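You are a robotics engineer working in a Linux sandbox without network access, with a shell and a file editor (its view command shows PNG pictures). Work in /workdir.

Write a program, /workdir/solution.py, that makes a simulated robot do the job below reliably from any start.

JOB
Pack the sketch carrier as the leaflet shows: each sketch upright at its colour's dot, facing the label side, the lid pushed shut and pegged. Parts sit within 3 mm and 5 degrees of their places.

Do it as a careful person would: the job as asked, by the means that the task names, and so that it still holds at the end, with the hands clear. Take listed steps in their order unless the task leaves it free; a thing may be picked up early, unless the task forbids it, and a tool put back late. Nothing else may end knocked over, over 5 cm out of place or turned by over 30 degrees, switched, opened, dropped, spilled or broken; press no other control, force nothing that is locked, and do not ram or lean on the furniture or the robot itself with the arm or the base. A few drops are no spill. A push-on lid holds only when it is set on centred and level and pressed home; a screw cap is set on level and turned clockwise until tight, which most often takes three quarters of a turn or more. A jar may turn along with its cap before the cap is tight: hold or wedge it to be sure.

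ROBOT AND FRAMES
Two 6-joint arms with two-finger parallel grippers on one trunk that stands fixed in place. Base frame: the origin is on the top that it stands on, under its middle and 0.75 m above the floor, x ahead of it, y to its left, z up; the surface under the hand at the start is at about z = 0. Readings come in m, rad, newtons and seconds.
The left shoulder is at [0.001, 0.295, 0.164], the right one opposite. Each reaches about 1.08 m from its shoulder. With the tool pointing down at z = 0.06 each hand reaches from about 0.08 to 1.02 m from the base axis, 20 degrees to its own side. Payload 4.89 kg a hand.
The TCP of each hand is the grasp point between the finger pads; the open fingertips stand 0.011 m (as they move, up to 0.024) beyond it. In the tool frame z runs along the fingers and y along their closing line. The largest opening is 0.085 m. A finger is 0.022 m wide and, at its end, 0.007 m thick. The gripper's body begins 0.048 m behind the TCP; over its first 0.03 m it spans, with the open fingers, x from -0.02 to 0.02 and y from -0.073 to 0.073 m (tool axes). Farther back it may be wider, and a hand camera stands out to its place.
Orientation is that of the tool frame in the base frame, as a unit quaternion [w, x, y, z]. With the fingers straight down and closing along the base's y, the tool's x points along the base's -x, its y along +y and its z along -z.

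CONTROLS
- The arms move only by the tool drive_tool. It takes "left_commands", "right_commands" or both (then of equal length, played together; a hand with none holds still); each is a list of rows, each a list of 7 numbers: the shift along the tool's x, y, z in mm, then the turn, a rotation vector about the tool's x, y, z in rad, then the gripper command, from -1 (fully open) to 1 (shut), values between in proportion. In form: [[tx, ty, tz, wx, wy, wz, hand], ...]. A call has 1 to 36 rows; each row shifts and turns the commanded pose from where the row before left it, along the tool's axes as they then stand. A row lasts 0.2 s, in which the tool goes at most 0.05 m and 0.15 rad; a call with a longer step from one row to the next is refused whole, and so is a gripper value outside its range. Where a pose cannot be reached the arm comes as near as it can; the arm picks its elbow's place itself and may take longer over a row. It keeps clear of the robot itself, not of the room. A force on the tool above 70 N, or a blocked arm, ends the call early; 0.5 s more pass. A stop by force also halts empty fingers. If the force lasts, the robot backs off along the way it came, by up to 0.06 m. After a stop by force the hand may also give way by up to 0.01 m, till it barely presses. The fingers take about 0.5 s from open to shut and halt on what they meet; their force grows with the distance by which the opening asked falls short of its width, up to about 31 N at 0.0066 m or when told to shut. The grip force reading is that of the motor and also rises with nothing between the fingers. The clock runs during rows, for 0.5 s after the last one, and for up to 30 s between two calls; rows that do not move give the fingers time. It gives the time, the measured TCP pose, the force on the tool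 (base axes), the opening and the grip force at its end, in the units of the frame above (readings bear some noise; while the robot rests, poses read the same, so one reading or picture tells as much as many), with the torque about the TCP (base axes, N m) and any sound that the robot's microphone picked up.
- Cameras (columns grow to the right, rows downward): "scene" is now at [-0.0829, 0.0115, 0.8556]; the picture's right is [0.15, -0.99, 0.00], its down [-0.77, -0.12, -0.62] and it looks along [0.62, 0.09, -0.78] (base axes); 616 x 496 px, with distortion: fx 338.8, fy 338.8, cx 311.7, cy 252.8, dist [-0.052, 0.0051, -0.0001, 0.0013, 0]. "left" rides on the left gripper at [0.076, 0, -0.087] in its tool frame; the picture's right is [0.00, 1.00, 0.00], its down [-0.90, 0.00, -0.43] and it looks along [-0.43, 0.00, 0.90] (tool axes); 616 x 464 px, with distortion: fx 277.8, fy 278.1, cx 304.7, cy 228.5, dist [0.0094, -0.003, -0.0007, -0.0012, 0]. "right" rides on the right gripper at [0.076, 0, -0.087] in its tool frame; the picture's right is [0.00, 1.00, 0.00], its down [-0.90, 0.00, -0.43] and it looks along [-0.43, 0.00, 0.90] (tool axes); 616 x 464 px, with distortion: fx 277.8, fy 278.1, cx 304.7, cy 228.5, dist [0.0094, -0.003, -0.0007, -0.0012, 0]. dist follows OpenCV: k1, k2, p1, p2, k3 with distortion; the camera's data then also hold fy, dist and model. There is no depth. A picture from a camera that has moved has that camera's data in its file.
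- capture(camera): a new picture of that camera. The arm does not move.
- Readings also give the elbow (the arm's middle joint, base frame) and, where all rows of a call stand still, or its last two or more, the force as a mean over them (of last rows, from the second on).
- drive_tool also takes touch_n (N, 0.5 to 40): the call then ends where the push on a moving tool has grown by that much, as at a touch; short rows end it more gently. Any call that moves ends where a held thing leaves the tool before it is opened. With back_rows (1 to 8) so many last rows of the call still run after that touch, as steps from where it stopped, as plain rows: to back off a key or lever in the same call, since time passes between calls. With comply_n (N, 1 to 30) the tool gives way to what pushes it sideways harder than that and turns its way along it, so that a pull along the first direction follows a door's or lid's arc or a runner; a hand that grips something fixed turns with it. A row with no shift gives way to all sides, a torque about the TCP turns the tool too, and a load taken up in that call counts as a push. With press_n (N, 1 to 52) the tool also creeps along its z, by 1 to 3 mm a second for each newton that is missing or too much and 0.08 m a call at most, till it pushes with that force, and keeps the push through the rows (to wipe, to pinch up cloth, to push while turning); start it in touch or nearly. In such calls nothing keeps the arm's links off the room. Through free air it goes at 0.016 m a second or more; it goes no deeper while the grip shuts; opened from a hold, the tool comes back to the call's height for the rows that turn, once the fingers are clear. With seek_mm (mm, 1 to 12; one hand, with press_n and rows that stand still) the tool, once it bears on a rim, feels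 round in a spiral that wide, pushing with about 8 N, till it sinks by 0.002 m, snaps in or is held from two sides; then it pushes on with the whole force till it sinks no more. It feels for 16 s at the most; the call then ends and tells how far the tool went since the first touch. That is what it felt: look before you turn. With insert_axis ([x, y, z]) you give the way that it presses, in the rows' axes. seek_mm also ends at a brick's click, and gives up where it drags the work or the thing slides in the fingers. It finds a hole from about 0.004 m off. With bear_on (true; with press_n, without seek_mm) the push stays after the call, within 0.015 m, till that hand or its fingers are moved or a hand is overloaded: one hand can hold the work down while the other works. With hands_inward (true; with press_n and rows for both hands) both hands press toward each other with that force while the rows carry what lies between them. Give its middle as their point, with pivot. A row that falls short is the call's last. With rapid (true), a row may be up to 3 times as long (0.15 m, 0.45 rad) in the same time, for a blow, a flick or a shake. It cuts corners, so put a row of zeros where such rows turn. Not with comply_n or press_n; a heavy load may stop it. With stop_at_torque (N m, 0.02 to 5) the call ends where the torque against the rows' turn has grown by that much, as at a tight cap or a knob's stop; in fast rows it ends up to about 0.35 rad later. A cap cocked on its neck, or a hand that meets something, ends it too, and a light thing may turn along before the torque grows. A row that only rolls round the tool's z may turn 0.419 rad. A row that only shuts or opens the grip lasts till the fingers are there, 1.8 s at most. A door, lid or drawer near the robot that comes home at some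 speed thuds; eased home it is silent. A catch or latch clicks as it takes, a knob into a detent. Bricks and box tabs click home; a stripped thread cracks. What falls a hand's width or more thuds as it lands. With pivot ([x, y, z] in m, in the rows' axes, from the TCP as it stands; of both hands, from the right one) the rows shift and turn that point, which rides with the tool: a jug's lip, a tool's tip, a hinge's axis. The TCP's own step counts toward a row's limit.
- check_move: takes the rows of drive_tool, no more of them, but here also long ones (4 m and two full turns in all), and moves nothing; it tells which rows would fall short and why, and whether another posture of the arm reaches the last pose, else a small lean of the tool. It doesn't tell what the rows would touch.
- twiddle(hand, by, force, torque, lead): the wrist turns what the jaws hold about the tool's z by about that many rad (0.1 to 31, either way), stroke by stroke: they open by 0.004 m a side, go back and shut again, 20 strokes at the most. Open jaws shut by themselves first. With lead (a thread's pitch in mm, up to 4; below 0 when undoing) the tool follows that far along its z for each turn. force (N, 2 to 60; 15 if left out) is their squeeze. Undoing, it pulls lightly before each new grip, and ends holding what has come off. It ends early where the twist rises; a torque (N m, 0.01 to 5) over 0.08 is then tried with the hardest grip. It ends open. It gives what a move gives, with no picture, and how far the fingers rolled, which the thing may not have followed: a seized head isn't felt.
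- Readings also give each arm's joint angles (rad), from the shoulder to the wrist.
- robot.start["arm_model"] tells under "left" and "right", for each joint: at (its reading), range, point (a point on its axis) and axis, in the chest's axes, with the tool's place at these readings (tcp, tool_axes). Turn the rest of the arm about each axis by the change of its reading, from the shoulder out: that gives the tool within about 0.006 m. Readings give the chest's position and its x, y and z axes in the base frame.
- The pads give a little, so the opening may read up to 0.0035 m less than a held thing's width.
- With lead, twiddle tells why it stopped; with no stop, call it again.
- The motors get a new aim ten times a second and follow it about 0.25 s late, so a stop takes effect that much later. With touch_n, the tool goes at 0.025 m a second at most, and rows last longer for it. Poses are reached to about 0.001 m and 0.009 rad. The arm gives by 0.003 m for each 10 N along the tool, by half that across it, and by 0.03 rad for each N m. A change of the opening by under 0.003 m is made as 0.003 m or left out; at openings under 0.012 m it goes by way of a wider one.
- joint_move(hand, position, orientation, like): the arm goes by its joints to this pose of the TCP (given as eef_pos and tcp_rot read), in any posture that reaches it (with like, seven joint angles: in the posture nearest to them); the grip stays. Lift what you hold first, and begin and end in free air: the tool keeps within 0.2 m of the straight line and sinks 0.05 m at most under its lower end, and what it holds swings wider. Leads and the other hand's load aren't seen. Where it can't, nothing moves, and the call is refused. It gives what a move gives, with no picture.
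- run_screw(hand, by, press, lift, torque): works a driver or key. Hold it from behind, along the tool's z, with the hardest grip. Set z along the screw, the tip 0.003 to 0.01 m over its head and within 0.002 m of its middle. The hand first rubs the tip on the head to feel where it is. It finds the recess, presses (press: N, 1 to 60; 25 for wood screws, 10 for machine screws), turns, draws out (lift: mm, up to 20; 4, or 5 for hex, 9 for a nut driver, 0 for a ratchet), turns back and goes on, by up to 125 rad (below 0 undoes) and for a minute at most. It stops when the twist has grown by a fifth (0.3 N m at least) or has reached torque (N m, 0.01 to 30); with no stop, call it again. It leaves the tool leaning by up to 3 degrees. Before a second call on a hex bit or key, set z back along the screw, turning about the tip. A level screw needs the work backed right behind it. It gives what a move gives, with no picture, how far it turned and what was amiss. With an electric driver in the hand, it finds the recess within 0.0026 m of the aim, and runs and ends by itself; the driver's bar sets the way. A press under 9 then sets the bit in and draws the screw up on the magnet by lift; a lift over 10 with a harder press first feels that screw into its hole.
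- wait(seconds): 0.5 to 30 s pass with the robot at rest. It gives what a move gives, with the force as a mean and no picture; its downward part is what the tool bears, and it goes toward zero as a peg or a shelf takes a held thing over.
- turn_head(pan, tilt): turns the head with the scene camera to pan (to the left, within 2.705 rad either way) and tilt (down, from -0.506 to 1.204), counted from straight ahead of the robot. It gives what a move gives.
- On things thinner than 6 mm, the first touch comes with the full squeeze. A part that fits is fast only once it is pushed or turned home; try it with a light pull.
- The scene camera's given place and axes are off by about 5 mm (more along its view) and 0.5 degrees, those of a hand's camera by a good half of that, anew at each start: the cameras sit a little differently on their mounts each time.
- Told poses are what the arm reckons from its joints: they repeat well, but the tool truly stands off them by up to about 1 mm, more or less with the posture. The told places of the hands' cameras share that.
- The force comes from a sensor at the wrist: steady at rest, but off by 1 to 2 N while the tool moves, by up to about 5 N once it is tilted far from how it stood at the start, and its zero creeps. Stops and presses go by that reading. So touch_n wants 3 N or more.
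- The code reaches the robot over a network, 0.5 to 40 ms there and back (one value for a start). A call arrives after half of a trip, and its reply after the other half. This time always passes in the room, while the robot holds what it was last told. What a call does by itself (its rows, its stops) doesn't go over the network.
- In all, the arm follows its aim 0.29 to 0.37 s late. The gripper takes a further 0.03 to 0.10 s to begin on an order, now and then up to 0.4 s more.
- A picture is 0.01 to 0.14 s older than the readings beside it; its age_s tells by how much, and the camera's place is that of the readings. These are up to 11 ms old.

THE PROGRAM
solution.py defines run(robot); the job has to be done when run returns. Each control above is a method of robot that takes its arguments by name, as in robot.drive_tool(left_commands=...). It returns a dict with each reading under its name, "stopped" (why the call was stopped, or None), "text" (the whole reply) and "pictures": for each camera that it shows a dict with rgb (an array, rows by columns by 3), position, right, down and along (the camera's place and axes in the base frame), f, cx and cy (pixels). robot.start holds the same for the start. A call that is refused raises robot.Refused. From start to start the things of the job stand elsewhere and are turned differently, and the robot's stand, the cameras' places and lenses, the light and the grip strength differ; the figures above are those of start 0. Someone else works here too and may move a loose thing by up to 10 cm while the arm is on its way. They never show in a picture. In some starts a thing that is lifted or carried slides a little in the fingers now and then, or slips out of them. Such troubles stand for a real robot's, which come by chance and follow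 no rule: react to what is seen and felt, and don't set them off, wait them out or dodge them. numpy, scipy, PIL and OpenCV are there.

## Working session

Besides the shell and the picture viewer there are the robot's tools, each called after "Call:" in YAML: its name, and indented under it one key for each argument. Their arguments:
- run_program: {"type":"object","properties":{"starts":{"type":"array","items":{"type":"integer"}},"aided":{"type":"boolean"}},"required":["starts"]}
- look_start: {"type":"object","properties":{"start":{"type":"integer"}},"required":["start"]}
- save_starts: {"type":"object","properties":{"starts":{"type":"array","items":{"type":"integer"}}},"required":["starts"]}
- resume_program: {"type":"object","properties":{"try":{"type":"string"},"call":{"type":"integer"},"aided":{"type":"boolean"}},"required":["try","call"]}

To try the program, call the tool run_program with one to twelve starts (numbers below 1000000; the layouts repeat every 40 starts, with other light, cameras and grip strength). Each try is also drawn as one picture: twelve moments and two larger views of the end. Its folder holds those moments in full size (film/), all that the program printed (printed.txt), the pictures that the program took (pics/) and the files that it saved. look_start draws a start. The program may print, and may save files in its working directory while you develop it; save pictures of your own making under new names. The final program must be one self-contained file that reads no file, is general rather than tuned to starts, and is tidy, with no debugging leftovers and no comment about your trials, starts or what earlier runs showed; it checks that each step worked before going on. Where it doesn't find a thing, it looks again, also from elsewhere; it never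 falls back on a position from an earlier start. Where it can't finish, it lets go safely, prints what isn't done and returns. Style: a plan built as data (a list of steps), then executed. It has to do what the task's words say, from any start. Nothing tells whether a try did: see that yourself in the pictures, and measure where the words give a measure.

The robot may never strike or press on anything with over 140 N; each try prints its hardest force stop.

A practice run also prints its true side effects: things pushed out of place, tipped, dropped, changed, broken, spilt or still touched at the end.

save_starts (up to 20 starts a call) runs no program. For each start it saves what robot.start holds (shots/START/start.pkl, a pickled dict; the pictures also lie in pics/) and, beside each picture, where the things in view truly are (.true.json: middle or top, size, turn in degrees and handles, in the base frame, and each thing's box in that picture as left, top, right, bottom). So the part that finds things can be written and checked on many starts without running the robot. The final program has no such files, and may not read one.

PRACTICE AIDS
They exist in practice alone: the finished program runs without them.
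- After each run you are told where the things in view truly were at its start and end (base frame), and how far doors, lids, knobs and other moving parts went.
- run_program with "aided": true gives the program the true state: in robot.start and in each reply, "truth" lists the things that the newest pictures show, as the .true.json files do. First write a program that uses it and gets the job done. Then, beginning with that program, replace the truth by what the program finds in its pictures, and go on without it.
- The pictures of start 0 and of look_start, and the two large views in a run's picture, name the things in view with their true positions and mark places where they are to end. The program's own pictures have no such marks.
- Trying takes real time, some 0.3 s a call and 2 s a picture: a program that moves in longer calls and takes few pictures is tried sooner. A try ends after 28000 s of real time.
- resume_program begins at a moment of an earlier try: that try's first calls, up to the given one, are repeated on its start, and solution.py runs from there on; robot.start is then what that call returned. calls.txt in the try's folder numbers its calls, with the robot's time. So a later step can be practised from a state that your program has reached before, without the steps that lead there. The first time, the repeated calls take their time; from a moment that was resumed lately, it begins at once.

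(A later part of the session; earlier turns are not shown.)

```bash
cd /workdir; cat src/d_sketch.py; cat dev/exp_inject.py dev/hook.py dev/lg.py dev/ll.sh
```

```text
# ---------------------------------------------------------------- finding the sketches
# A sketch's frame has its origin in its middle, x out of the painted face and z to the picture's top.

SKETCH_HALF = np.array([SKETCH_THICKNESS, SKETCH_LENGTH, SKETCH_HEIGHT]) / 2
FACE_CELL, FACE_ROWS = 0.002, 30
PLAIN = 0.045


def lowest_z(sketch):
    return sketch.origin[2] - np.abs(sketch.axes[2]) @ SKETCH_HALF


def sketch_edges(eye):
    return box_edges(SKETCH_HALF, eye, 0.005)


def edges_above_stand(eye):
    points, directions = sketch_edges(eye)
    shown = (np.abs(points[:, 1]) > 0.042) | (points[:, 2] > 0)
    return points[shown], directions[shown]


def sketch_quads(view, name, bridge):
    for outline, area in blobs(view.painted(COLOURS[name].paint), 120, bridge)[:30]:
        quad = largest_quad(outline)
        if quad is not None and cv2.contourArea(quad) > 0.75 * area and area > 0.5 * cv2.contourArea(outline):
            yield quad


def facing_camera(view, origin, normal, top):
    normal = normal * np.sign(normal @ (view.pose.origin - origin))
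    return Pose(origin, np.c_[normal, np.cross(top, normal), top])


def loose_guesses(view, quad):
    """The poses, in any attitude near the table, in which a sketch would fill the quad."""
    size = cv2.arcLength(quad, True) / 4
    for miss, face in rectangle_poses(view, quad, SKETCH_HALF[1], SKETCH_HALF[2])[:3]:
        distance = np.linalg.norm(face.origin - view.pose.origin)
        if miss < 1.5 + 0.1 * size and abs(face.origin[2] - 0.06) < 0.07 + 0.12 * distance:
            yield facing_camera(view, face.origin, face.axes[:, 2], face.axes[:, 1] * np.sign(face.axes[2, 1] + 1e-9))


def standing_guesses(view, quad):
    """The poses of a sketch that stands on the board with a side of the quad as its top edge."""
    corners = view.onto(quad, BOARD_Z + SKETCH_HEIGHT)
    for a, b in zip(corners, np.roll(corners, 1, 0)):
        if abs(np.linalg.norm(a - b) - SKETCH_LENGTH) < 0.025:
            pose = facing_camera(view, (a + b) / 2 - UP * SKETCH_HALF[2], unit(np.cross(a - b, UP)), UP)
            if pose.axes[:, 0] @ (corners.mean(0) - a) > 0:
                yield pose


def lying_guesses(view, quad):
    """The poses of a sketch that lies on the board with a side of the quad as a long edge."""
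    corners = view.onto(quad, BOARD_Z)
    for first in (0, 1):
        along = unit(corners[first] - corners[first + 1] + corners[first - 1] - corners[first - 2])
        yield facing_camera(view, corners.mean(0), UP, np.cross(along, UP))


def corner_miss(view, quad, sketch):
    """How far a sketch's corners would show from the quad's, as a share of the quad's size."""
    corners = view.project(sketch.point(SKETCH_HALF * [[0, y, z] for y in (-1, 1) for z in (-1, 1)]))
    return np.linalg.norm(corners[:, None] - quad, axis=2).min(1).mean() / (cv2.arcLength(quad, True) / 4)


def spot_sketch(view, name):
    """Rough places of the patches in a picture from afar that could be this sketch, the likeliest first."""
    spots = []
    for quad in sketch_quads(view, name, 5):
        guesses = [*standing_guesses(view, quad), *lying_guesses(view, quad)]
        misses = [corner_miss(view, quad, guess) - 0.05 * guess.axes[2, 2] for guess in guesses]
        spots.append((min(misses), guesses[np.argmin(misses)].origin))
    return [place for miss, place in sorted(spots, key=lambda spot: spot[0]) if miss < 0.3]


def find_sketch(view, name, near):
    """The pose of a sketch that shows from close by, x toward the camera; or None."""
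    starts = []
    for quad in itertools.chain(sketch_quads(view, name, 5), sketch_quads(view, name, 17)):
        starts += [(pose, edges_above_stand, [0.005, 0.005, 0, 0, 0.03, 0.05], 0.12)
                   for pose in standing_guesses(view, quad)]
        starts += [(pose, sketch_edges, [0.005] * 3 + [0.1] * 3, 0.0) for pose in loose_guesses(view, quad)]
    mask = view.painted(COLOURS[name].paint).astype(np.float32)
    best, best_score = None, 0.62
    for guess, edges, freedom, credit in starts:
        if np.linalg.norm(guess.origin - near) > 0.16:
            continue
        for depth in (0, -SKETCH_THICKNESS):
            pose, share = fit_edges(view, guess.nudged([depth, 0, 0, 0, 0, 0]), edges, freedom, (7, 4, 2.5, 1.5))
            cover = view.sample(view.project(face_points(view, pose)), mask).mean()
            if share + credit > best_score and lowest_z(pose) > -0.008 and cover > 0.3:
                best, best_score = pose, share + credit
    return best


def face_points(view, sketch):
    """A grid of points on the face that the camera sees, the frame's top first."""
    side = np.sign(sketch.inverse().point(view.pose.origin)[0])
    across, down = np.meshgrid(np.arange(-29, 30) * FACE_CELL, np.arange(-21, 22) * FACE_CELL)
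    return sketch.point(np.stack([np.full_like(down, side * SKETCH_HALF[0]), side * across, -down], -1))


def face_image(view, sketch):
    """The face that the camera sees, as far down as a stand leaves it free."""
    return logged(view.sample(view.project(face_points(view, sketch)[:FACE_ROWS]), view.softened))


def detail_of(face):
    """How busy a face is; a sketch's back stays under PLAIN."""
    detail = cv2.GaussianBlur(face, (0, 0), 1) - cv2.GaussianBlur(face, (0, 0), 4)
    return np.percentile(np.abs(detail).max(2), 80)


def relief(image, blur):
    """An image without its finest grain and its broad shading."""
    return cv2.GaussianBlur(image, (0, 0), blur) - cv2.GaussianBlur(image, (0, 0), 5 * blur)


def face_guesses(view, face, middle, reach):
    """The level poses within reach of middle in which the picture is most like a painted face."""
    wanted, matches = relief(face, 1.6)[4:-2:2, 4:-4:2], []
    for yaw, z in itertools.product(range(0, 360, 10), (0.022, RIM_Z)):
        frame = Pose(middle, about("z", yaw) @ about("x", 180)).at_height(z)
        patch, points = view.patch(frame, reach + 0.06, reach + 0.06, 2 * FACE_CELL, view.softened)
        _, likeness, _, (column, row) = cv2.minMaxLoc(cv2.matchTemplate(relief(logged(patch), 0.8), wanted, cv2.TM_CCOEFF_NORMED))
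        origin = points[row, column] + frame.axes @ [25 * FACE_CELL, 17 * FACE_CELL, 0]
        matches.append((likeness, facing_camera(view, origin, UP, -frame.axes[:, 1])))
    return [pose for _, pose in sorted(matches, key=lambda match: -match[0])[:4]]


def face_pattern(image, face, blur):
    """An image's relief as a unit vector, cut off where it is far stronger than that of the painted face."""
    values = np.tanh(relief(image, blur) / (1.5 * relief(face, blur).std())).ravel()
    return values / (np.linalg.norm(values) + 1e-6)


def fit_face(view, face, guess, freedom):
    """Moves a pose till the picture shows the painted face there; also tells how alike the two are (1 at best)."""
    for blur in (3, 1.5, 0.8):
        wanted = face_pattern(face, face, blur)

        def misses(change):
            seen = face_image(view, guess.nudged((change - 1) * freedom))
            return np.r_[face_pattern(seen, face, blur) - wanted, 0.01 * (change - 1)]

        fit = least_squares(misses, np.ones(6), diff_step=0.05, max_nfev=8)
        guess = guess.nudged((fit.x - 1) * freedom)
    return guess, 1 - fit.cost


def ways_up(sketch):
    return [sketch, sketch * Pose(np.zeros(3), about("x", 180))]


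def fit_painted_side(view, face, guess):
    """The pose of a sketch whose painted face shows, whichever way up the guess has it, and how sure that is."""
    freedom = np.array([0.02, 0.004, 0.004, 0.08, 0.15, 0.15])
    pose, likeness = max((fit_face(view, face, way, freedom) for way in ways_up(guess)), key=lambda fit: fit[1])
    pose, share = fit_edges(view, pose, sketch_edges, [0.003] * 3 + [0.05] * 3)
    return pose, min(likeness, (likeness + share) / 2)


def fit_plain_side(view, name, guess):
    """The pose of a sketch whose back shows, and how sure that is."""
    pose, share = fit_edges(view, guess.nudged([-SKETCH_HALF[0], 0, 0, 0, 0, 0]), sketch_edges, [0.005] * 3 + [0.1] * 3, (7, 4, 2.5, 1.5))
    cover = view.sample(view.project(face_points(view, pose)), view.painted(COLOURS[name].paint).astype(np.float32)).mean()
    return pose * flat_pose(0, 0, 180), share * cover * (detail_of(face_image(view, pose)) < 1.5 * PLAIN)


def find_fallen(view, name, face, near, reach, guesses=()):
    """The pose of a sketch that lies or leans within reach of a point, and how sure that is; its top is open if its back shows."""
    guesses = [*guesses, *face_guesses(view, face, near, reach)]
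    for quad in itertools.chain(sketch_quads(view, name, 5), sketch_quads(view, name, 17)):
        guesses += loose_guesses(view, quad)
    fits = [(None, 0.0)]
    for guess in guesses:
        if np.linalg.norm((guess.origin - near)[:2]) < 1.5 * reach:
            guess = facing_camera(view, guess.origin, guess.axes[:, 0], guess.axes[:, 2])
            fits += [fit_plain_side(view, name, guess)]
            fits += [fit_painted_side(view, face, guess)] if detail_of(face_image(view, guess)) > PLAIN else []
    return max((fit for fit in fits if fit[0] is None or -0.01 < lowest_z(fit[0]) < RIM_Z + 0.03), key=lambda fit: fit[1])


def find_held(view, face, guess):
    """The pose of a sketch near a guess and in its plane, if its painted face shows; or None."""
    guess = facing_camera(view, guess.origin, guess.axes[:, 0], guess.axes[:, 2])
    starts = [guess.nudged([0, y, z, turn, 0, 0]) for y, z, turn in [(0, 0, 0), *np.r_[np.eye(3), -np.eye(3)] * [0.008, 0.008, 0.17]]]
    fits = [fit_edges(view, start, sketch_edges, [0.0005, 0.005, 0.005, 0.1, 0, 0], (7, 4, 2.5, 1.5)) for start in starts]
    pose, share = max(fits, key=lambda fit: fit[1])
    likeness = [face_pattern(face_image(view, way), face, 1.2) @ face_pattern(face, face, 1.2) for way in ways_up(pose)]
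    return ways_up(pose)[np.argmax(likeness)] if share > 0.35 and max(likeness) > max(0.5, min(likeness) + 0.2) else None


def edge_shows(view, sketch):
    """Whether a thin strip shows where a sketch in this pose would have its top edge."""
    image = view.patch(sketch * Pose([0, 0.015, SKETCH_HALF[2]]), 0.006, 0.035, 0.0005)[0]
    contrast = np.minimum(*(np.linalg.norm(image[:, 8:17] - image[:, 8 + aside:17 + aside], axis=2) for aside in (-8, 8)))
    return np.mean(contrast.max(1) > 18) > 0.8


def strip_steps(view, pixel, half_width, kind):
    """Rows near a pixel where a strip down the picture begins (1), ends (-1) or changes (0), and how clearly."""
    rows = np.arange(-32, 32.1, 0.25)
    places = np.stack(np.meshgrid(pixel[0] + np.arange(-12, 12.1, 0.5), pixel[1] + rows), -1)
    image = cv2.GaussianBlur(logged(view.sample(places)), (0, 0), sigmaX=1, sigmaY=2)
    middle, *sides = (image[:, 17 + aside:32 + aside] for aside in (0, -2 * half_width, 2 * half_width))
    if kind == 0:
        change = np.linalg.norm(middle[12:] - middle[:-12], axis=2) - np.minimum(*(np.linalg.norm(side[12:] - side[:-12], axis=2) for side in sides))
    else:
        shows = np.minimum(*(np.linalg.norm(middle - side, axis=2) for side in sides))
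        change = kind * (shows[12:] - shows[:-12]) - np.minimum(shows[12:], shows[:-12]) / 2
    change = change.max(1, keepdims=True)
    return [(pixel[1] + rows[row + 6], change[row, 0]) for row, _ in peaks(change, 0.03, 4, 15)]


def held_sketch(view, expected):
    """The pose of a sketch between the fingers, which may have slid or turned in its own plane.

    The hand's camera looks along it; three of its corners show as steps in a strip down the picture.
    """
    side = np.sign(expected.inverse().point(view.pose.origin)[1])
    corners = SKETCH_HALF * [[0, side, -1], [0, side, 1], [0, -side, 1]]
    pixels = view.project(expected.point(corners))
    at_grip = Pose([0, 0, SKETCH_HALF[2] - 0.008])

    def moved(values):
        return expected * at_grip.nudged(np.r_[0, values * [0.0015, 0.004, 0.012], 0, 0]) * at_grip.inverse()

    slopes = np.array([view.project(moved(values).point(corners))[:, 1] - pixels[:, 1] for values in np.eye(3)]).T
    steps = [strip_steps(view, *corner) + [(np.nan, 0.0)] for corner in zip(pixels, (4, 7, 4), (1, 0, -1))]
    fits = []
    for choice in itertools.product(*steps):
        rows, clearness = np.array(choice).T
        seen = np.isfinite(rows)
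        terms, wanted = np.r_[slopes[seen] / 0.6, np.eye(3)], np.r_[(rows - pixels[:, 1])[seen] / 0.6, np.zeros(3)]
        values = np.linalg.lstsq(terms, wanted, rcond=None)[0]
        fits.append((np.sum(4 * np.tanh(clearness / 0.15)) - np.log1p((terms @ values - wanted) ** 2).sum(), values))
    return moved(max(fits, key=lambda fit: fit[0])[1])

def _carry_and_drop(h, goals, steps, share):
    poses = [h.aim]
    for g, s in zip(goals, steps):
        poses += next(ways(poses[-1], g, s))
    n = max(3, int(round(share * (len(poses) - 1))))
    poses = poses[:n + 3]
    rows = []
    for i, (a, b) in enumerate(zip(poses, poses[1:])):
        r = a.inverse() * b
        rows.append([*(1000 * r.origin), *turn_of(r.axes), 1.0 if i < n else 0.75])
    rows += [[0] * 6 + [0.75]] * 3
    h.reply = h.robot.drive_tool(**{f"{h.side}_commands": np.array(rows, float).tolist()})
    h.aim, h.opening, h.picked_at = h.pose, 0.02, None
    return n, len(poses)
_old_take = take_standing
_DROPPED = set(); _RNG = []
def take_standing(job, name):
    if name in _DROPPED: return _old_take(job, name)
    if not _RNG: _RNG.append(np.random.default_rng(int(abs(job.left.mount[0]) * 1e9)))
    old = Hand.lift
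    def lift(h, *a):
        _DROPPED.add(name)
        hover = job.carrier * slot_of(name).shifted([0, -0.010, 0.128]) * SKETCH_GRIP
        _log("DROP", name, _carry_and_drop(h, [h.aim.at_height(0.24), hover], [0.025, 0.045], _RNG[0].uniform(0.45, 0.85)))
        raise Trouble("injected drop")
    Hand.lift = lift
    try: return _old_take(job, name)
    finally: Hand.lift = old
GOES = 4
PLAN = [s for s in PLAN if "lid" not in s.what]
_oc = carry_out
def carry_out(job, step):
    ok = _oc(job, step); _log("RESULT", step.what, ok)
    return ok


# ======== dev hook
import pickle, sys, traceback
np.set_printoptions(suppress=True, precision=1, linewidth=250)
_LOG = open("log.txt", "w")
_N = [0]; _T = {}
_old_print = print
def _log(*a): _old_print(*a, file=_LOG, flush=True)
def print(*a): _old_print(*a); _log("PRINT", *a)
def _short(n): return n.replace(' sea sketch','').replace('sketch carrier ','').replace('sketch ','').replace('sliding ','').replace('locking ','')
def _who():
    names = [f.name for f in traceback.extract_stack()[:-2]]
    return "/".join([n for n in names[names.index("carry_out") + 1:] if n not in ("travel", "look_from", "_move", "<genexpr>", "new", "take_fallen", "carry_out", "pack_sketch", "take_sketch", "look", "use", "capture")][-3:]) if "carry_out" in names else ""
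def _pp(p): return f"{p.origin*1000} y{p.yaw:.1f} t{np.degrees(np.arcsin(p.axes[2,0])):.1f},{np.degrees(np.arcsin(p.axes[2,1])):.1f}" if p is not None else None
_old_move = Hand.move
def _move(self, *goals, **k):
    try:
        return _old_move(self, *goals, **k)
    finally:
        r = self.reply; g = goals[-1] if goals else self.aim
        st = (r["stopped"] or "")
        st = "TOUCH" if "as much as was asked" in st else st[:90]
        _log(f"{r['clock']:6.1f} {self.side[0]} {_who()} {g.origin*1000} e{(self.pose.origin-g.origin)*1000} r{np.degrees(turn_of(self.pose.axes@g.axes.T))} F{self.read('ft_force')} gap{self.gap*1000:.1f} {st} {r.get('heard') or ''}")
Hand.move = _move
class _Spy:
    def __init__(self, robot): self.r = robot; self.start = robot.start; self.Refused = robot.Refused; self.job = None
    def __getattr__(self, n): return getattr(self.r, n)
    def check_move(self, **k):
        r = self.r.check_move(**k)
        if "fall short" in r["text"]: _log("      CHECK", _who(), r["text"][:150])
        return r
    def joint_move(self, **k):
        _log("      JOINT_MOVE"); return self.r.joint_move(**k)
    def capture(self, camera):
        r = self.r.capture(camera=camera); p = dict(r["pictures"][camera]); _N[0] += 1
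        p["rgb"] = np.array(p["rgb"]); p["truth"] = r.get("truth")
        if camera != "scene":
            h = getattr(self.job, camera); p["mount"] = h.mount; p["tcp"] = (h.pose.origin, h.pose.axes)
        pickle.dump(p, open(f"p{_N[0]:03d}.pkl", "wb"))
        now = {_short(t["name"]): t for t in p["truth"] or []}
        changed = [f"{n} {np.array(t['centre'])*1000} y{t.get('yaw')} t{t.get('tilt')}" for n, t in now.items() if n in list(COLOURS) + ["lid", "peg", "carrier", "leaflet"] and (n not in _T or (_T[n]["centre"], _T[n].get("yaw"), _T[n].get("tilt")) != (t["centre"], t.get("yaw"), t.get("tilt")))]
        _T.update(now)
        _log(f"   PIC {_N[0]} {camera} {_who()} TRUTH", "; ".join(changed))
        return r
def _wrap(name, show):
    old = globals()[name]
    def new(*a, **k):
        r = old(*a, **k); _log("     ", name, show(r, *a)); return r
    globals()[name] = new
_wrap("fit_carrier", lambda r, v, d: f"{len(d)} {_pp(r)}")
_wrap("find_sketch", lambda r, *a: _pp(r))
_wrap("find_fallen", lambda r, *a: f"{r[1]:.2f} {_pp(r[0])} " + (f"n{r[0].axes[:,0]*100} top{r[0].axes[:,2]*100}" if r[0] else ""))
_wrap("sight_fallen", lambda r, *a: _pp(r))
_wrap("inspect_held", lambda r, j, h, n, g: f"{r.origin*1000} top{r.axes[:,2]*100} guess {g.origin*1000} {g.axes[:,2]*100}")
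_wrap("held_sketch", lambda r, v, e: f"{_pp(r)} d{(r.origin-e.origin)*1000}")
_wrap("find_lid", lambda r, *a: _pp(r))
_wrap("find_lid_in_groove", lambda r, v, c: r and _pp(c.inverse() * r))
_wrap("find_peg", lambda r, *a: _pp(r))
_wrap("crossing", lambda r, *a: f"{r[0]*1000} {r[1]*1000:.1f}")
_wrap("edge_shows", lambda r, *a: r)
_wrap("spot_sketch", lambda r, v, n: n + " " + " | ".join(str(p*1000) for p in r))
_wrap("fit_mount", lambda r, *a: f"{r[0]*1000} {_pp(r[1])} {r[2]:.2f}")
_old_init = Job.__init__
def _init(self, robot): _old_init(self, robot); robot.job = self
Job.__init__ = _init
_old_carry = carry_out
def carry_out(job, step):
    _log("=====", step.what); return _old_carry(job, step)
_old_run = run
def run(robot):
    _old_run(_Spy(robot))
_wrap("held_lid", lambda r, v, e: f"d{(e.inverse()*r).origin*1000}")
import sys,re
# lg.py run [pattern]: condensed log
pat=sys.argv[2] if len(sys.argv)>2 else r'DROP|PRINT|RESULT pack|  sight_fallen|  inspect_held|JOINT'
for i,l in enumerate(open(f'/workdir/runs/{sys.argv[1]}/log.txt')):
    if re.search(pat,l): print(i,re.sub(r' +',' ',l.rstrip())[:230])
#!/bin/bash
# ll.sh run from to ...
r=$1; shift
while [ $# -gt 0 ]; do sed -n "$(($1+1)),$(($2+1))p" /workdir/runs/$r/log.txt | sed -E 's/ +/ /g; s/take_fallen\///; s/new\///; s/\[ /[/g; s/ \]/]/g' | cut -c1-${W:-200}; echo --; shift 2; done
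```

```bash
cd /workdir; cat src/m_lidpeg.py
```

```text
# ---------------------------------------------------------------- shutting the lid

LID_GRIP_HEIGHT = 0.005
MOUTH_Y = 0.0715
BACKSTOP = Pose([0, -0.094, 0.085], pointing(-90, 45))


def lid_grips():
    return [Pose(UP * LID_GRIP_HEIGHT, pointing(yaw)) for yaw in (0, 180)]


def lid_at(front, lift=0.0):
    """The lid in line with its groove and its front edge at that y, in the carrier's frame."""
    return Pose([0, front - LID_FRONT, LID_SHUT.origin[2] + lift])


def lid_spots(job):
    for view in itertools.chain([job.overview], job.overviews()):
        lid = find_lid(view, job.on_carrier)
        if lid is not None and not job.on_carrier(lid.origin):
            yield lid


def locate_lid(job, hand):
    """The lid's pose and the grip for it; the hand ends right above that grip."""
    for lid in lid_spots(job):
        job.use(hand)
        for _ in range(4):
            grips = [grip for grip in lid_grips() if hand.reaches((lid * grip).raised(0.12), lid * grip, job.carrier * lid_at(DOT_Y, 0.1) * grip)]
            if not grips:
                break
            before, lid = lid, find_lid(hand.look_from((lid * grips[0]).raised(0.12), opening=0.04), job.on_carrier)
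            if lid is None:
                break
            if np.linalg.norm(lid.origin - before.origin) < 0.008 and abs(wrapped(lid.yaw - before.yaw)) < 10:
                return lid, grips[0]
    raise Trouble("it doesn't show")


def brace_carrier(job, hand):
    """Sets open fingers behind the carrier, which would slide away from a push."""
    hand.travel(job.carrier * BACKSTOP.shifted([0, -0.02, 0]), opening=0.085)
    hand.move(job.carrier * BACKSTOP, step=0.003, touch=4)


def unbrace_carrier(job, hand):
    hand.move(job.carrier * BACKSTOP.shifted([0, -0.03, 0.01]), step=0.015)
    hand.park()


def enter_groove(job, hand, grip):
    """Feels for the rail with the lid's front edge and slides it a little way in; gives the height found, or None."""
    def tool_at(front, lift):
        return job.carrier * lid_at(front, lift) * grip

    hand.move(tool_at(MOUTH_Y, 0.016), step=0.02)
    if not hand.move(tool_at(MOUTH_Y, -0.006), step=0.0015, touch=3):
        return None
    found = hand.pose.origin[2] - tool_at(MOUTH_Y, 0).origin[2]
    for lift in found + np.array([0.0, 0.0007, -0.0007, 0.0014]):
        hand.move(tool_at(MOUTH_Y, lift), step=0.003, still=1)
        if not hand.move(tool_at(0.04, lift), step=0.003, touch=8):
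            return lift
    return None


def lid_in_groove(job, hand):
    """The lid's pose in the carrier's frame, or None if it is not in its groove."""
    for yaw in (0, 20):
        view = job.watch_carrier(hand, Pose([0, 0.04, 0.23], pointing(yaw)), opening=0.04)
        lid = find_lid_in_groove(view, job.carrier)
        if lid is not None:
            return job.carrier.inverse() * lid
    return None


def in_line(lid):
    return lid is not None and abs(lid.origin[0]) < 0.0016


def is_shut(lid):
    return in_line(lid) and lid.origin[1] - LID_SHUT.origin[1] < 0.002


def take_lid(job, hand):
    lid, grip = locate_lid(job, hand)
    hand.take(lid * grip, 2 * HANDLE_HALF[1])
    hand.lift()
    return grip


def draw_lid_out(job, hand, lid):
    """Takes a lid that lies askew on the carrier and draws it back off the rail."""
    grip = lid_grips()[0]
    hand.take(job.carrier * lid * grip, 2 * HANDLE_HALF[1])
    hand.move(hand.aim.shifted(job.carrier.axes[:, 1] * (lid_at(0.095).origin[1] - lid.origin[1])), step=0.008)
    hand.picked_at = hand.aim.shifted(job.carrier.axes[:, 1] * 0.01).at_height(BOARD_Z + HANDLE_HEIGHT + LID_GRIP_HEIGHT)
    return grip


def slide_lid_in(job, hand, helper, grip):
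    """Slides the held lid into its groove, almost to the end."""
    hover = lid_at(0.095, 0.035) * grip
    hand.travel(job.carrier * hover)
    brace_carrier(job, helper)
    for across in (0, 0.0012, -0.0012):
        view = job.watch_carrier(hand, hover)
        hand.check_grip()
        held = Pose([across, 0, 0]) * held_lid(view, hand.pose * grip.inverse()).inverse() * hand.pose
        lift = enter_groove(job, hand, held)
        if lift is not None:
            hand.picked_at = None
            hand.move(job.carrier * LID_SHUT.shifted([0, 0.008, lift]) * held, step=0.005, touch=14)
            return hand.move(opening=0.04, still=3)
        hand.move(job.carrier * lid_at(0.095, 0.02) * grip, step=0.005)
    raise Trouble("it doesn't go into its groove")


def push_lid_home(job, hand):
    """Pushes the handle with one of the open fingers that stand round it, till the lid stops."""
    toward_rail = job.carrier.axes[:, 1]
    travel = (hand.aim.origin - (job.carrier * LID_SHUT).origin) @ toward_rail + 0.011
    if not hand.move(hand.aim.shifted(-toward_rail * (travel - 0.003)), step=0.005, touch=14):
        hand.move(hand.aim.shifted(-toward_rail * 0.015), step=0.002, touch=12)
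    hand.move(hand.aim.shifted(toward_rail * 0.006), hand.aim.shifted(toward_rail * 0.006).raised(0.03), step=0.01)


def shut_lid(job):
    hand, helper = job.left, job.right
    lid = None if job.first_go("lid") else lid_in_groove(job, job.use(hand))
    if is_shut(lid):
        return
    if in_line(lid):
        brace_carrier(job, helper)
        hand.reach_for(job.carrier * lid * lid_grips()[0])
    else:
        slide_lid_in(job, hand, helper, take_lid(job, hand) if lid is None else draw_lid_out(job, hand, lid))
    push_lid_home(job, hand)
    unbrace_carrier(job, helper)
    if not is_shut(lid_in_groove(job, hand)):
        raise Trouble("it isn't shut")


# ---------------------------------------------------------------- pegging the lid

PEG_DEPTH = 0.0175


def peg_views(job, hand):
    """Pictures of ever more of the space round the carrier."""
    for x, y, yaw, distance in [(0.13, -0.09, 90, 0.33), (0.13, -0.05, -90, 0.33), (0.13, 0.12, -90, 0.36),
                                (-0.1, -0.1, 0, 0.4), (-0.1, 0.15, -45, 0.4), (0.1, -0.25, 90, 0.36)]:
        point = job.carrier.origin + [x, y, BOARD_Z]
        pose = hand.vantage(point, yaw, distance)
        if hand.reaches(pose):
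            yield hand.look_from(pose, opening=0.03), point


def peg_grasps(job, hand, peg):
    """Grasps on a standing peg, the best first."""
    grasps, carrier = [], carrier_points(job)
    for tilt, yaw in itertools.product((0, 12, -12, 24), range(-135, 181, 45)):
        grasp = Pose(peg.origin, pointing(job.carrier.yaw + yaw, tilt)).backed(PEG_DEPTH)
        grasps.append((min(clearance(carrier, grasp, 0.03), 0.015) - 0.0002 * abs(tilt) - 0.000005 * abs(wrapped(yaw - 90)), grasp))
    for _, grasp in sorted(grasps, key=lambda entry: -entry[0]):
        if clearance(carrier, grasp, 0.03) > 0.003 and hand.reaches(grasp.raised(0.1), grasp):
            yield grasp


def sight_peg(job, hand, peg, floor):
    """The peg's pose and the height that it rests on, from two close looks across each other; or None."""
    sightings = []
    for yaw in job.carrier.yaw + np.array([90, 0, 165, -90, 135, 45, -45]):
        pose = hand.vantage(peg.origin, yaw, 0.26)
        line = np.linspace(peg.origin, (pose * hand.camera).origin, 20)
        blocked = any(job.on_carrier(point) and point[2] < RIM_Z + 0.02 for point in line)
        if blocked or any(not 70 < abs(wrapped(yaw - earlier)) < 140 for earlier, _, _ in sightings) or not hand.reaches(pose):
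            continue
        view = hand.look_from(pose, opening=0.03)
        seen = find_peg(view, peg.origin, 0.14, floor, job.on_carrier)
        if seen is None:
            continue
        peg = seen
        for _, eye, earlier in sightings:
            place, apart = crossing(eye, earlier.origin, view.pose.origin, peg.origin)
            if apart < 0.002 and abs(place[2] - peg.origin[2]) < 0.025:
                return Pose(place, peg.axes), floor + place[2] - peg.origin[2]
        sightings = [(yaw, view.pose.origin, peg)]
    return None, floor


def locate_peg(job, hand):
    """The peg's pose and a grasp on it; the hand ends above that grasp."""
    for view, point in peg_views(job, hand):
        peg, floor = find_peg(view, point, 0.18, BOARD_Z, job.on_carrier), BOARD_Z
        for _ in range(3):
            peg, floor = (None, floor) if peg is None else sight_peg(job, hand, peg, floor)
            grasp = None if peg is None else next(peg_grasps(job, hand, peg), None)
            if grasp is None:
                break
            seen = find_peg(hand.look_from(grasp.raised(0.1), opening=0.03), peg.origin, 0.14, floor, job.on_carrier)
            if seen is None or np.linalg.norm(seen.origin - peg.origin) < 0.003:
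                return peg, grasp
            peg = seen
    raise Trouble("it doesn't show")


def insert_peg(job, hand, held):
    """Lowers the peg till it goes into the hole."""
    home = PEG_HOME * flat_pose(0, 0, 90 - heading(-held.inverse().axes[:, 0])) * held.inverse()
    job.watch_carrier(hand, Pose([0, 0.075, 0.215], pointing(90)))
    tries = [radius * np.array([np.sin(angle), -np.cos(angle), 0]) for radius, count in [(0, 1), (0.0017, 6), (0.0033, 10)]
             for angle in np.linspace(0, 2 * np.pi, count, endpoint=False)]
    for offset in tries:
        hand.check_grip()
        goal = job.carrier * home.shifted(offset)
        hand.move(goal.raised(0.03), step=0.015, still=1)
        hand.move(goal.raised(-0.003), step=0.002, touch=9)
        if hand.pose.origin[2] < goal.origin[2] + 0.0125:
            return hand.release(0.03, 0.03)
        hand.move(goal.raised(0.03), step=0.01)
    raise Trouble("it doesn't go into its hole")


def peg_is_home(job, hand):
    view = job.watch_carrier(hand, Pose([0, 0.06, 0.21], pointing(90)))
    home = (job.carrier * PEG_HOME).origin
    peg = find_peg(view, home, 0.02, home[2] - PEG_STANDING_HEIGHT)
    return peg is not None and np.linalg.norm(peg.origin - home) < 0.002


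def peg_lid(job):
    hand = job.use(job.right)
    if not job.first_go("peg") and peg_is_home(job, hand):
        return
    peg, grasp = locate_peg(job, hand)
    hand.take(grasp, 2 * PEG_RADIUS)
    hand.lift()
    insert_peg(job, hand, grasp.inverse() * peg)
    if not peg_is_home(job, hand):
        raise Trouble("it isn't in its hole")
```

```bash
cd /workdir; python3 dev/lg.py 029_start2; echo; python3 dev/lg.py 029_start6
```

```text
51 DROP pink (9, 12)
52 PRINT pack the pink sketch: injected drop
109  sight_fallen [ 566.8 -129.9 54.3] y164.5 t56.3,-30.8
122  inspect_held [ 2.5 -0. 72.5] top[100. 0. 1.] guess [ 0. 0. 71.9] [100. 0. -0.]
135  inspect_held [ 0. -0. 54.1] top[ 0.3 0. -100. ] guess [-0. -0. 50.] [ 0. 0. -100.]
154 RESULT pack the pink sketch True
170 DROP yellow (10, 13)
171 PRINT pack the yellow sketch: injected drop
196  sight_fallen [494.7 191.3 15.6] y177.4 t86.1,0.3
203 PRINT pack the yellow sketch: the hands are in each other's way
228  sight_fallen [482.1 190.8 15.1] y179.2 t86.7,-0.2
236 PRINT pack the yellow sketch: stopped in row 28 (left hand): the arm was blocked (upper arm on something outside); the commanded pose is now the measured one
262  sight_fallen [481.8 187.4 15. ] y-178.3 t86.7,0.0
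278 PRINT pack the yellow sketch: the right hand fell short
281 RESULT pack the yellow sketch False
282 PRINT Not done: pack the yellow sketch; pack the blue sketch; pack the green sketch; pack the orange sketch; pack the purple sketch; take the hands away

51 DROP pink (7, 10)
52 PRINT pack the pink sketch: injected drop
87 RESULT pack the pink sketch True
101 DROP yellow (11, 14)
102 PRINT pack the yellow sketch: injected drop
159  sight_fallen [560.5 150. 15.5] y177.7 t87.5,-0.1
175 PRINT pack the yellow sketch: the right hand fell short
182 PRINT pack the yellow sketch: the right hand fell short
218  sight_fallen [547.2 152.8 13.1] y143.8 t90.0,-0.0
231 PRINT pack the yellow sketch: it slipped out of the left hand
235 RESULT pack the yellow sketch False
236 PRINT Not done: pack the yellow sketch; pack the blue sketch; pack the green sketch; pack the orange sketch; pack the purple sketch; take the hands away
```

```bash
cd /workdir; W=190 dev/ll.sh 029_start2 172 281
```

```text
 231.5 l clear_hands/clear/park [360. 340. 380.] e[-1.1 -1.5 0.9] r[-0.1 0.1 0.2] F[0.3 -0.3 0.4] gap20.0 
 235.3 l sketch_is_packed/watch_carrier [497.8 6.8 210.] e[1.1 0.5 -0.2] r[0.2 -0.2 0.1] F[0.6 -0.9 0.7] gap20.0 
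 PIC 43 left sketch_is_packed/watch_carrier TRUTH yellow [493. 191. 15.] y91.0 t87
 fit_carrier 6 [467.7 6.5 0.] y0.5 t0.0,0.0
 edge_shows False
 238.7 l take_standing/locate_standing/sight_standing [312. 326.2 210.] e[-0.5 0.1 0.5] r[0.2 0. 0.2] F[-0.1 0.2 1.] gap14.7 
 PIC 44 left take_standing/locate_standing/sight_standing TRUTH 
 find_sketch None
 240.7 l take_standing/locate_standing/sight_standing [262. 326.2 210.] e[0.2 0.1 0.2] r[0.2 0. 0.2] F[-0.2 -0.7 0.7] gap14.7 
 PIC 45 left take_standing/locate_standing/sight_standing TRUTH 
 find_sketch [460.6 231.7 62.8] y16.4 t66.5,21.0
 242.7 l take_standing/locate_standing/sight_standing [312. 326.2 210.] e[-0.1 0.2 0.2] r[0.2 0. 0.2] F[0. 0.7 1.] gap14.7 
 PIC 46 left take_standing/locate_standing/sight_standing TRUTH 
 find_sketch [471.6 228.5 58.4] y17.5 t62.6,23.8
 245.7 l locate_fallen/fallen_spots [421.3 209.7 378.7] e[-0.6 -0.7 0.3] r[0.2 -0. 0.2] F[0.1 -0.3 0.3] gap14.7 
 PIC 47 left locate_fallen/fallen_spots TRUTH 
 fit_carrier 5 [468.9 7.1 0.] y0.5 t0.0,0.0
 find_fallen 0.60 [481.6 216.6 115.7] y-174.8 t-42.7,-47.0 n[-73.1 -6.6 -67.9] top[2.4 -99.7 7.2]
 252.1 l locate_fallen/sight_fallen [503.3 219.2 302.2] e[0.4 0.1 0.2] r[-0.3 0. 0.] F[0.7 -0.5 0.6] gap14.7 
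 PIC 48 left locate_fallen/sight_fallen TRUTH 
 find_fallen 0.81 [495.1 191.3 15.7] y-2.6 t-86.0,-0.3 n[6.9 -0.3 -99.8] top[99.7 3.4 6.9]
 256.2 l locate_fallen/sight_fallen [488.2 191.9 203.3] e[-0.2 -0.7 0.] r[0.1 0.1 -0.1] F[-0.3 0.2 0.7] gap14.7 
 PIC 49 left locate_fallen/sight_fallen TRUTH 
 find_fallen 0.81 [494.3 191.3 15.4] y-2.6 t-86.3,-0.3 n[6.5 -0.3 -99.8] top[99.7 3.3 6.5]
 sight_fallen [494.7 191.3 15.6] y177.4 t86.1,0.3
 261.7 l tip_up_and_pinch/park [360. 340. 380.] e[-0.1 0.5 -0.3] r[-0.1 -0.1 -0.1] F[0.5 -0.2 0.5] gap14.7 
 277.7 l tip_up_and_pinch/tip_up [499.2 206.5 58.3] e[1. -0.6 -0.3] r[0. -0. 0.1] F[0.1 -0.3 0.7] gap85.1 
 278.6 l tip_up_and_pinch/tip_up [499.2 206.5 38.3] e[0.6 -0.5 0.2] r[0. -0. 0.1] F[-0.3 -0.3 0.4] gap85.1 
 281.0 l tip_up_and_pinch/tip_up [499.2 206.5 13.3] e[0.5 -0.6 12.4] r[0.1 0.1 0.1] F[-0.1 0.3 1.8] gap85.1 TOUCH 
 282.6 l tip_up_and_pinch/tip_up [493.2 206.3 20.4] e[0.2 0.3 4.1] r[-0.1 0.6 0.1] F[-0.9 0. 11.5] gap85.6 
 286.2 l tip_up_and_pinch/tip_up [477.7 205.9 38.6] e[0.4 0.1 4.1] r[-0. -0.1 -0.1] F[2.7 1.3 12.4] gap85.6 
PRINT pack the yellow sketch: the hands are in each other's way
 294.2 l clear_hands/clear/park [360. 340. 380.] e[-1.4 1.2 -3.1] r[-0.2 -0. -0.2] F[0.6 0.1 0.8] gap85.1 
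 298.1 l sketch_is_packed/watch_carrier [498.9 7.4 210.] e[-0. 0.5 0.3] r[-0.1 -0.4 -0.1] F[0.3 0. -0.4] gap85.1 
 PIC 50 left sketch_is_packed/watch_carrier TRUTH yellow [482. 190. 14.] y92.0 t87
 fit_carrier 6 [467.6 6.8 0.] y0.6 t0.0,0.0
 edge_shows False
 301.4 l take_standing/locate_standing/sight_standing [312. 326.2 210.] e[-0.6 0.1 -1.4] r[-0.1 -0.2 -0.2] F[0.1 0.2 0.3] gap14.7 
 PIC 51 left take_standing/locate_standing/sight_standing TRUTH 
 find_sketch [462.3 227.1 56.7] y17.9 t61.2,24.9
 303.5 l take_standing/locate_standing/sight_standing [262. 326.2 210.] e[-0.3 0.1 -0.5] r[-0.1 -0.1 -0.2] F[0.1 1. 0.4] gap14.7 
 PIC 52 left take_standing/locate_standing/sight_standing TRUTH 
 find_sketch None
 305.6 l take_standing/locate_standing/sight_standing [312. 326.2 210.] e[0.2 0.8 -0.5] r[-0.1 -0.1 -0.2] F[-0.2 0.1 1.1] gap14.7 
 PIC 53 left take_standing/locate_standing/sight_standing TRUTH 
 find_sketch [463. 227. 56.4] y17.9 t61.0,25.1
 308.7 l locate_fallen/fallen_spots [421.3 209.8 378.7] e[0. 0.4 0.2] r[-0.2 -0.1 -0.2] F[0.2 -0.1 -0.1] gap14.7 
 PIC 54 left locate_fallen/fallen_spots TRUTH 
 fit_carrier 5 [468.8 7. 0.] y0.6 t0.0,0.0
 find_fallen 0.76 [482.3 191.3 15.] y-6.4 t-86.2,0.6 n[6.6 -0.7 -99.8] top[-99.7 -4. -6.6]
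 314.2 l locate_fallen/sight_fallen [481.6 142.5 196.3] e[0.4 -0.1 -0.5] r[0.1 0. 0.5] F[-0.5 -0.2 0.2] gap14.7 
 PIC 55 left locate_fallen/sight_fallen TRUTH 
 find_fallen 0.95 [481.9 190.9 15.2] y-1.4 t-86.7,0.2 n[5.7 -0.1 -99.8] top[-99.8 -3.7 -5.7]
 319.8 l locate_fallen/sight_fallen [476.2 191.5 202.8] e[0.1 0.7 -0.3] r[0.1 0.1 -0.1] F[0.2 0.3 0.1] gap14.7 
 PIC 56 left locate_fallen/sight_fallen TRUTH 
 find_fallen 0.84 [482.3 190.8 15.] y-0.2 t-86.8,0.1 n[5.7 -0. -99.8] top[-99.8 -3.7 -5.7]
 sight_fallen [482.1 190.8 15.1] y179.2 t86.7,-0.2
 326.1 l tip_up_and_pinch/park [360. 340. 380.] e[0. -0.6 -0.2] r[0. -0.2 -0.] F[0.2 0.1 0.5] gap14.7 
 339.8 r tip_up_and_pinch/tip_up [465.6 213.6 56.6] e[1.5 -0. 1.3] r[0.2 0.1 -0.3] F[0.3 -0.3 0.3] gap85.1 
 340.8 r tip_up_and_pinch/tip_up [465.6 213.6 36.6] e[0.6 0.1 0.5] r[0. 0.1 -0.3] F[0.5 0.1 0.1] gap85.1 
 343.1 r tip_up_and_pinch/tip_up [465.6 213.6 11.6] e[0.7 0.1 13.5] r[-0.1 0.1 0.2] F[0.5 0. 1.6] gap85.1 TOUCH 
 344.7 r tip_up_and_pinch/tip_up [465.8 207.6 20.2] e[0.5 0.5 4.3] r[-0.1 -0. -0.4] F[-0.8 0.7 9.5] gap85.6 
 348.3 r tip_up_and_pinch/tip_up [464.5 190.1 54.4] e[0.2 0.1 -0.6] r[0.1 -0.2 -0.] F[2.5 0.4 0.3] gap85.1 
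 354.6 l tip_up_and_pinch/close_on [553.4 167.8 68.2] e[-13.1 8.9 316.5] r[-4.8 1.6 -10.2] F[-0.4 -0.6 -1.5] gap21.6 stopped in row 28 (left hand): the arm was blocked (upper arm on somethin
PRINT pack the yellow sketch: stopped in row 28 (left hand): the arm was blocked (upper arm on something outside); the commanded pose is now the measured one
 360.7 l clear_hands/clear/park [360. 340. 380.] e[0. 0.2 -0.6] r[0. -0.2 -0.1] F[0.5 0.6 0.2] gap21.6 
 365.7 r clear_hands/clear/park [360. -340. 380.] e[-0.9 0.2 -0.6] r[0.1 -0.2 0.2] F[1. 0.3 -0.3] gap85.1 
 369.6 l sketch_is_packed/watch_carrier [498.8 7.3 210.] e[-0.6 -0.1 -0.6] r[0.2 0. -0.1] F[0.5 -0.6 0.8] gap21.6 
 PIC 57 left sketch_is_packed/watch_carrier TRUTH yellow [481. 187. 14.] y92.0 t87; blue [400. -220. 56.] y90.0 t0; green [510. 355. 56.] y90.0 t0; purple [620. 355. 56.] y90.0 t0; leaflet [
 fit_carrier 6 [468. 6.7 0.] y0.6 t0.0,0.0
 edge_shows False
 372.9 l take_standing/locate_standing/sight_standing [312. 326.2 210.] e[0.4 0.3 0.3] r[-0.2 -0. -0.1] F[0.1 0.1 0.7] gap14.7 
 PIC 58 left take_standing/locate_standing/sight_standing TRUTH 
 find_sketch [466.2 220.2 50.8] y18.7 t61.7,24.4
 374.9 l take_standing/locate_standing/sight_standing [262. 326.2 210.] e[0.3 0.2 0.3] r[-0.2 -0. -0.1] F[-0.3 -0.6 0.5] gap14.7 
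 PIC 59 left take_standing/locate_standing/sight_standing TRUTH 
 find_sketch [458.2 222.5 52.6] y18.7 t66.1,20.8
 377.0 l take_standing/locate_standing/sight_standing [312. 326.2 210.] e[0.4 0.7 -0.2] r[-0.2 -0. -0.1] F[-0.2 0.5 1.1] gap14.7 
 PIC 60 left take_standing/locate_standing/sight_standing TRUTH 
 find_sketch [466.9 220.1 50.] y19.3 t61.6,24.3
 380.1 l locate_fallen/fallen_spots [421.4 209.8 378.7] e[-0.3 -0.3 -0.4] r[-0.2 0. -0.1] F[-0.6 0.1 0.1] gap14.7 
 PIC 61 left locate_fallen/fallen_spots TRUTH 
 fit_carrier 0 None
 find_fallen 0.88 [482.3 188.2 15.2] y-8.8 t-86.6,-0.7 n[5.9 -0.9 -99.8] top[99.7 4. 5.8]
 386.5 l locate_fallen/sight_fallen [481.6 138.8 196.4] e[-0. -0.1 0.4] r[0.2 -0. -0.2] F[-0.2 -0.1 0.7] gap14.7 
 PIC 62 left locate_fallen/sight_fallen TRUTH 
 find_fallen 0.97 [481.5 187.6 15.] y1.7 t-86.7,-0.0 n[5.8 0.2 -99.8] top[99.8 4. 5.8]
 391.8 l locate_fallen/sight_fallen [475.7 188.3 202.7] e[-0.5 0.4 0.2] r[-0. -0. -0.] F[0.1 0.2 0.4] gap14.7 
 PIC 63 left locate_fallen/sight_fallen TRUTH 
 find_fallen 0.86 [482.1 187.3 14.9] y1.8 t-86.7,-0.0 n[5.8 0.2 -99.8] top[99.8 4. 5.8]
 sight_fallen [481.8 187.4 15.] y-178.3 t86.7,0.0
 397.9 l tip_up_and_pinch/park [360. 340. 380.] e[0.5 0.1 0.2] r[0.2 -0.1 -0.1] F[0.3 -0.6 0.1] gap14.7 
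 412.2 r tip_up_and_pinch/tip_up [487.5 172.6 57.8] e[0.8 0.1 0.9] r[0.1 0.1 -0.] F[0.8 -0.5 0.5] gap85.1 
 413.2 r tip_up_and_pinch/tip_up [487.5 172.6 37.8] e[0.1 -0.2 -0.3] r[0.1 0.1 -0.] F[0.8 0.1 0.2] gap85.1 
 415.5 r tip_up_and_pinch/tip_up [487.5 172.6 12.8] e[0.9 -0.3 13.5] r[0.1 0.3 -0.] F[1. 0.1 1.5] gap85.1 TOUCH 
 417.1 r tip_up_and_pinch/tip_up [481.6 172.4 20.9] e[0.1 0.4 4.6] r[0.2 0. -0.1] F[2.3 -1.4 10.2] gap85.6 
 420.8 r tip_up_and_pinch/tip_up [466.2 171.8 39.3] e[-0.3 0.6 4.2] r[0.1 -0.2 0.1] F[1.2 1.1 12.6] gap85.6 
 428.2 l tip_up_and_pinch/close_on [528.4 234.3 79.8] e[-0.3 0.9 -0.4] r[0.2 0.2 -0.1] F[0.5 -0.3 0.8] gap17.7 
 428.9 l tip_up_and_pinch/close_on/reach_for [528.4 234.3 79.8] e[1. 0.2 -0.] r[0.2 -0. -0.2] F[0.3 -0.5 0.1] gap17.7 
 430.5 l tip_up_and_pinch/close_on/reach_for [510.3 233.6 62.7] e[0.5 0.3 0.6] r[0.1 0.1 -0.2] F[0.4 -0.6 1.] gap17.7 
 432.1 l tip_up_and_pinch/close_on [510.3 233.6 62.7] e[0.5 0.3 1.1] r[0. 0.5 -0.2] F[0.9 -1.2 2.7] gap5.5 
 433.7 r tip_up_and_pinch [439.4 171. 95.2] e[-1. -0.2 -2.7] r[-0.1 -0.5 0.1] F[0.7 -0.5 1.7] gap85.1 
 CHECK reaches/way_to/can_follow right hand would fall short: row 2, 3, 4, 5, 6, 7 (row 2: the arm would meet the other arm; short by 0.013 m and 0.0 rad; another posture of the arm r
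 CHECK reaches/way_to/can_follow right hand would fall short: row 2, 3, 4 (row 2: the arm would meet the other arm; short by 0.005 m and 0.0 rad; another posture of the arm reaches th
 CHECK reaches/way_to/can_follow right hand would fall short: row 2, 3, 4 (row 2: the arm would meet the other arm; short by 0.005 m and 0.0 rad; another posture of the arm reaches th
 434.8 r tip_up_and_pinch/park [438.9 170.9 240.] e[-0.4 0.1 -78.3] r[-0. -0.3 0.1] F[0.5 -0.5 1.4] gap85.1 
PRINT pack the yellow sketch: the right hand fell short
 436.8 l clear_hands/clear/release [510.3 233.6 62.7] e[0.1 0.5 0.3] r[0.1 -0. -0.2] F[0.7 -0.7 -0.2] gap16.1 
 437.8 l clear_hands/clear/release [539.4 234.8 90.1] e[-25. -0.5 -23.1] r[0.1 -0. -0.2] F[-0.1 -0.6 0.1] gap16.1 
RESULT pack the yellow sketch False
--
```

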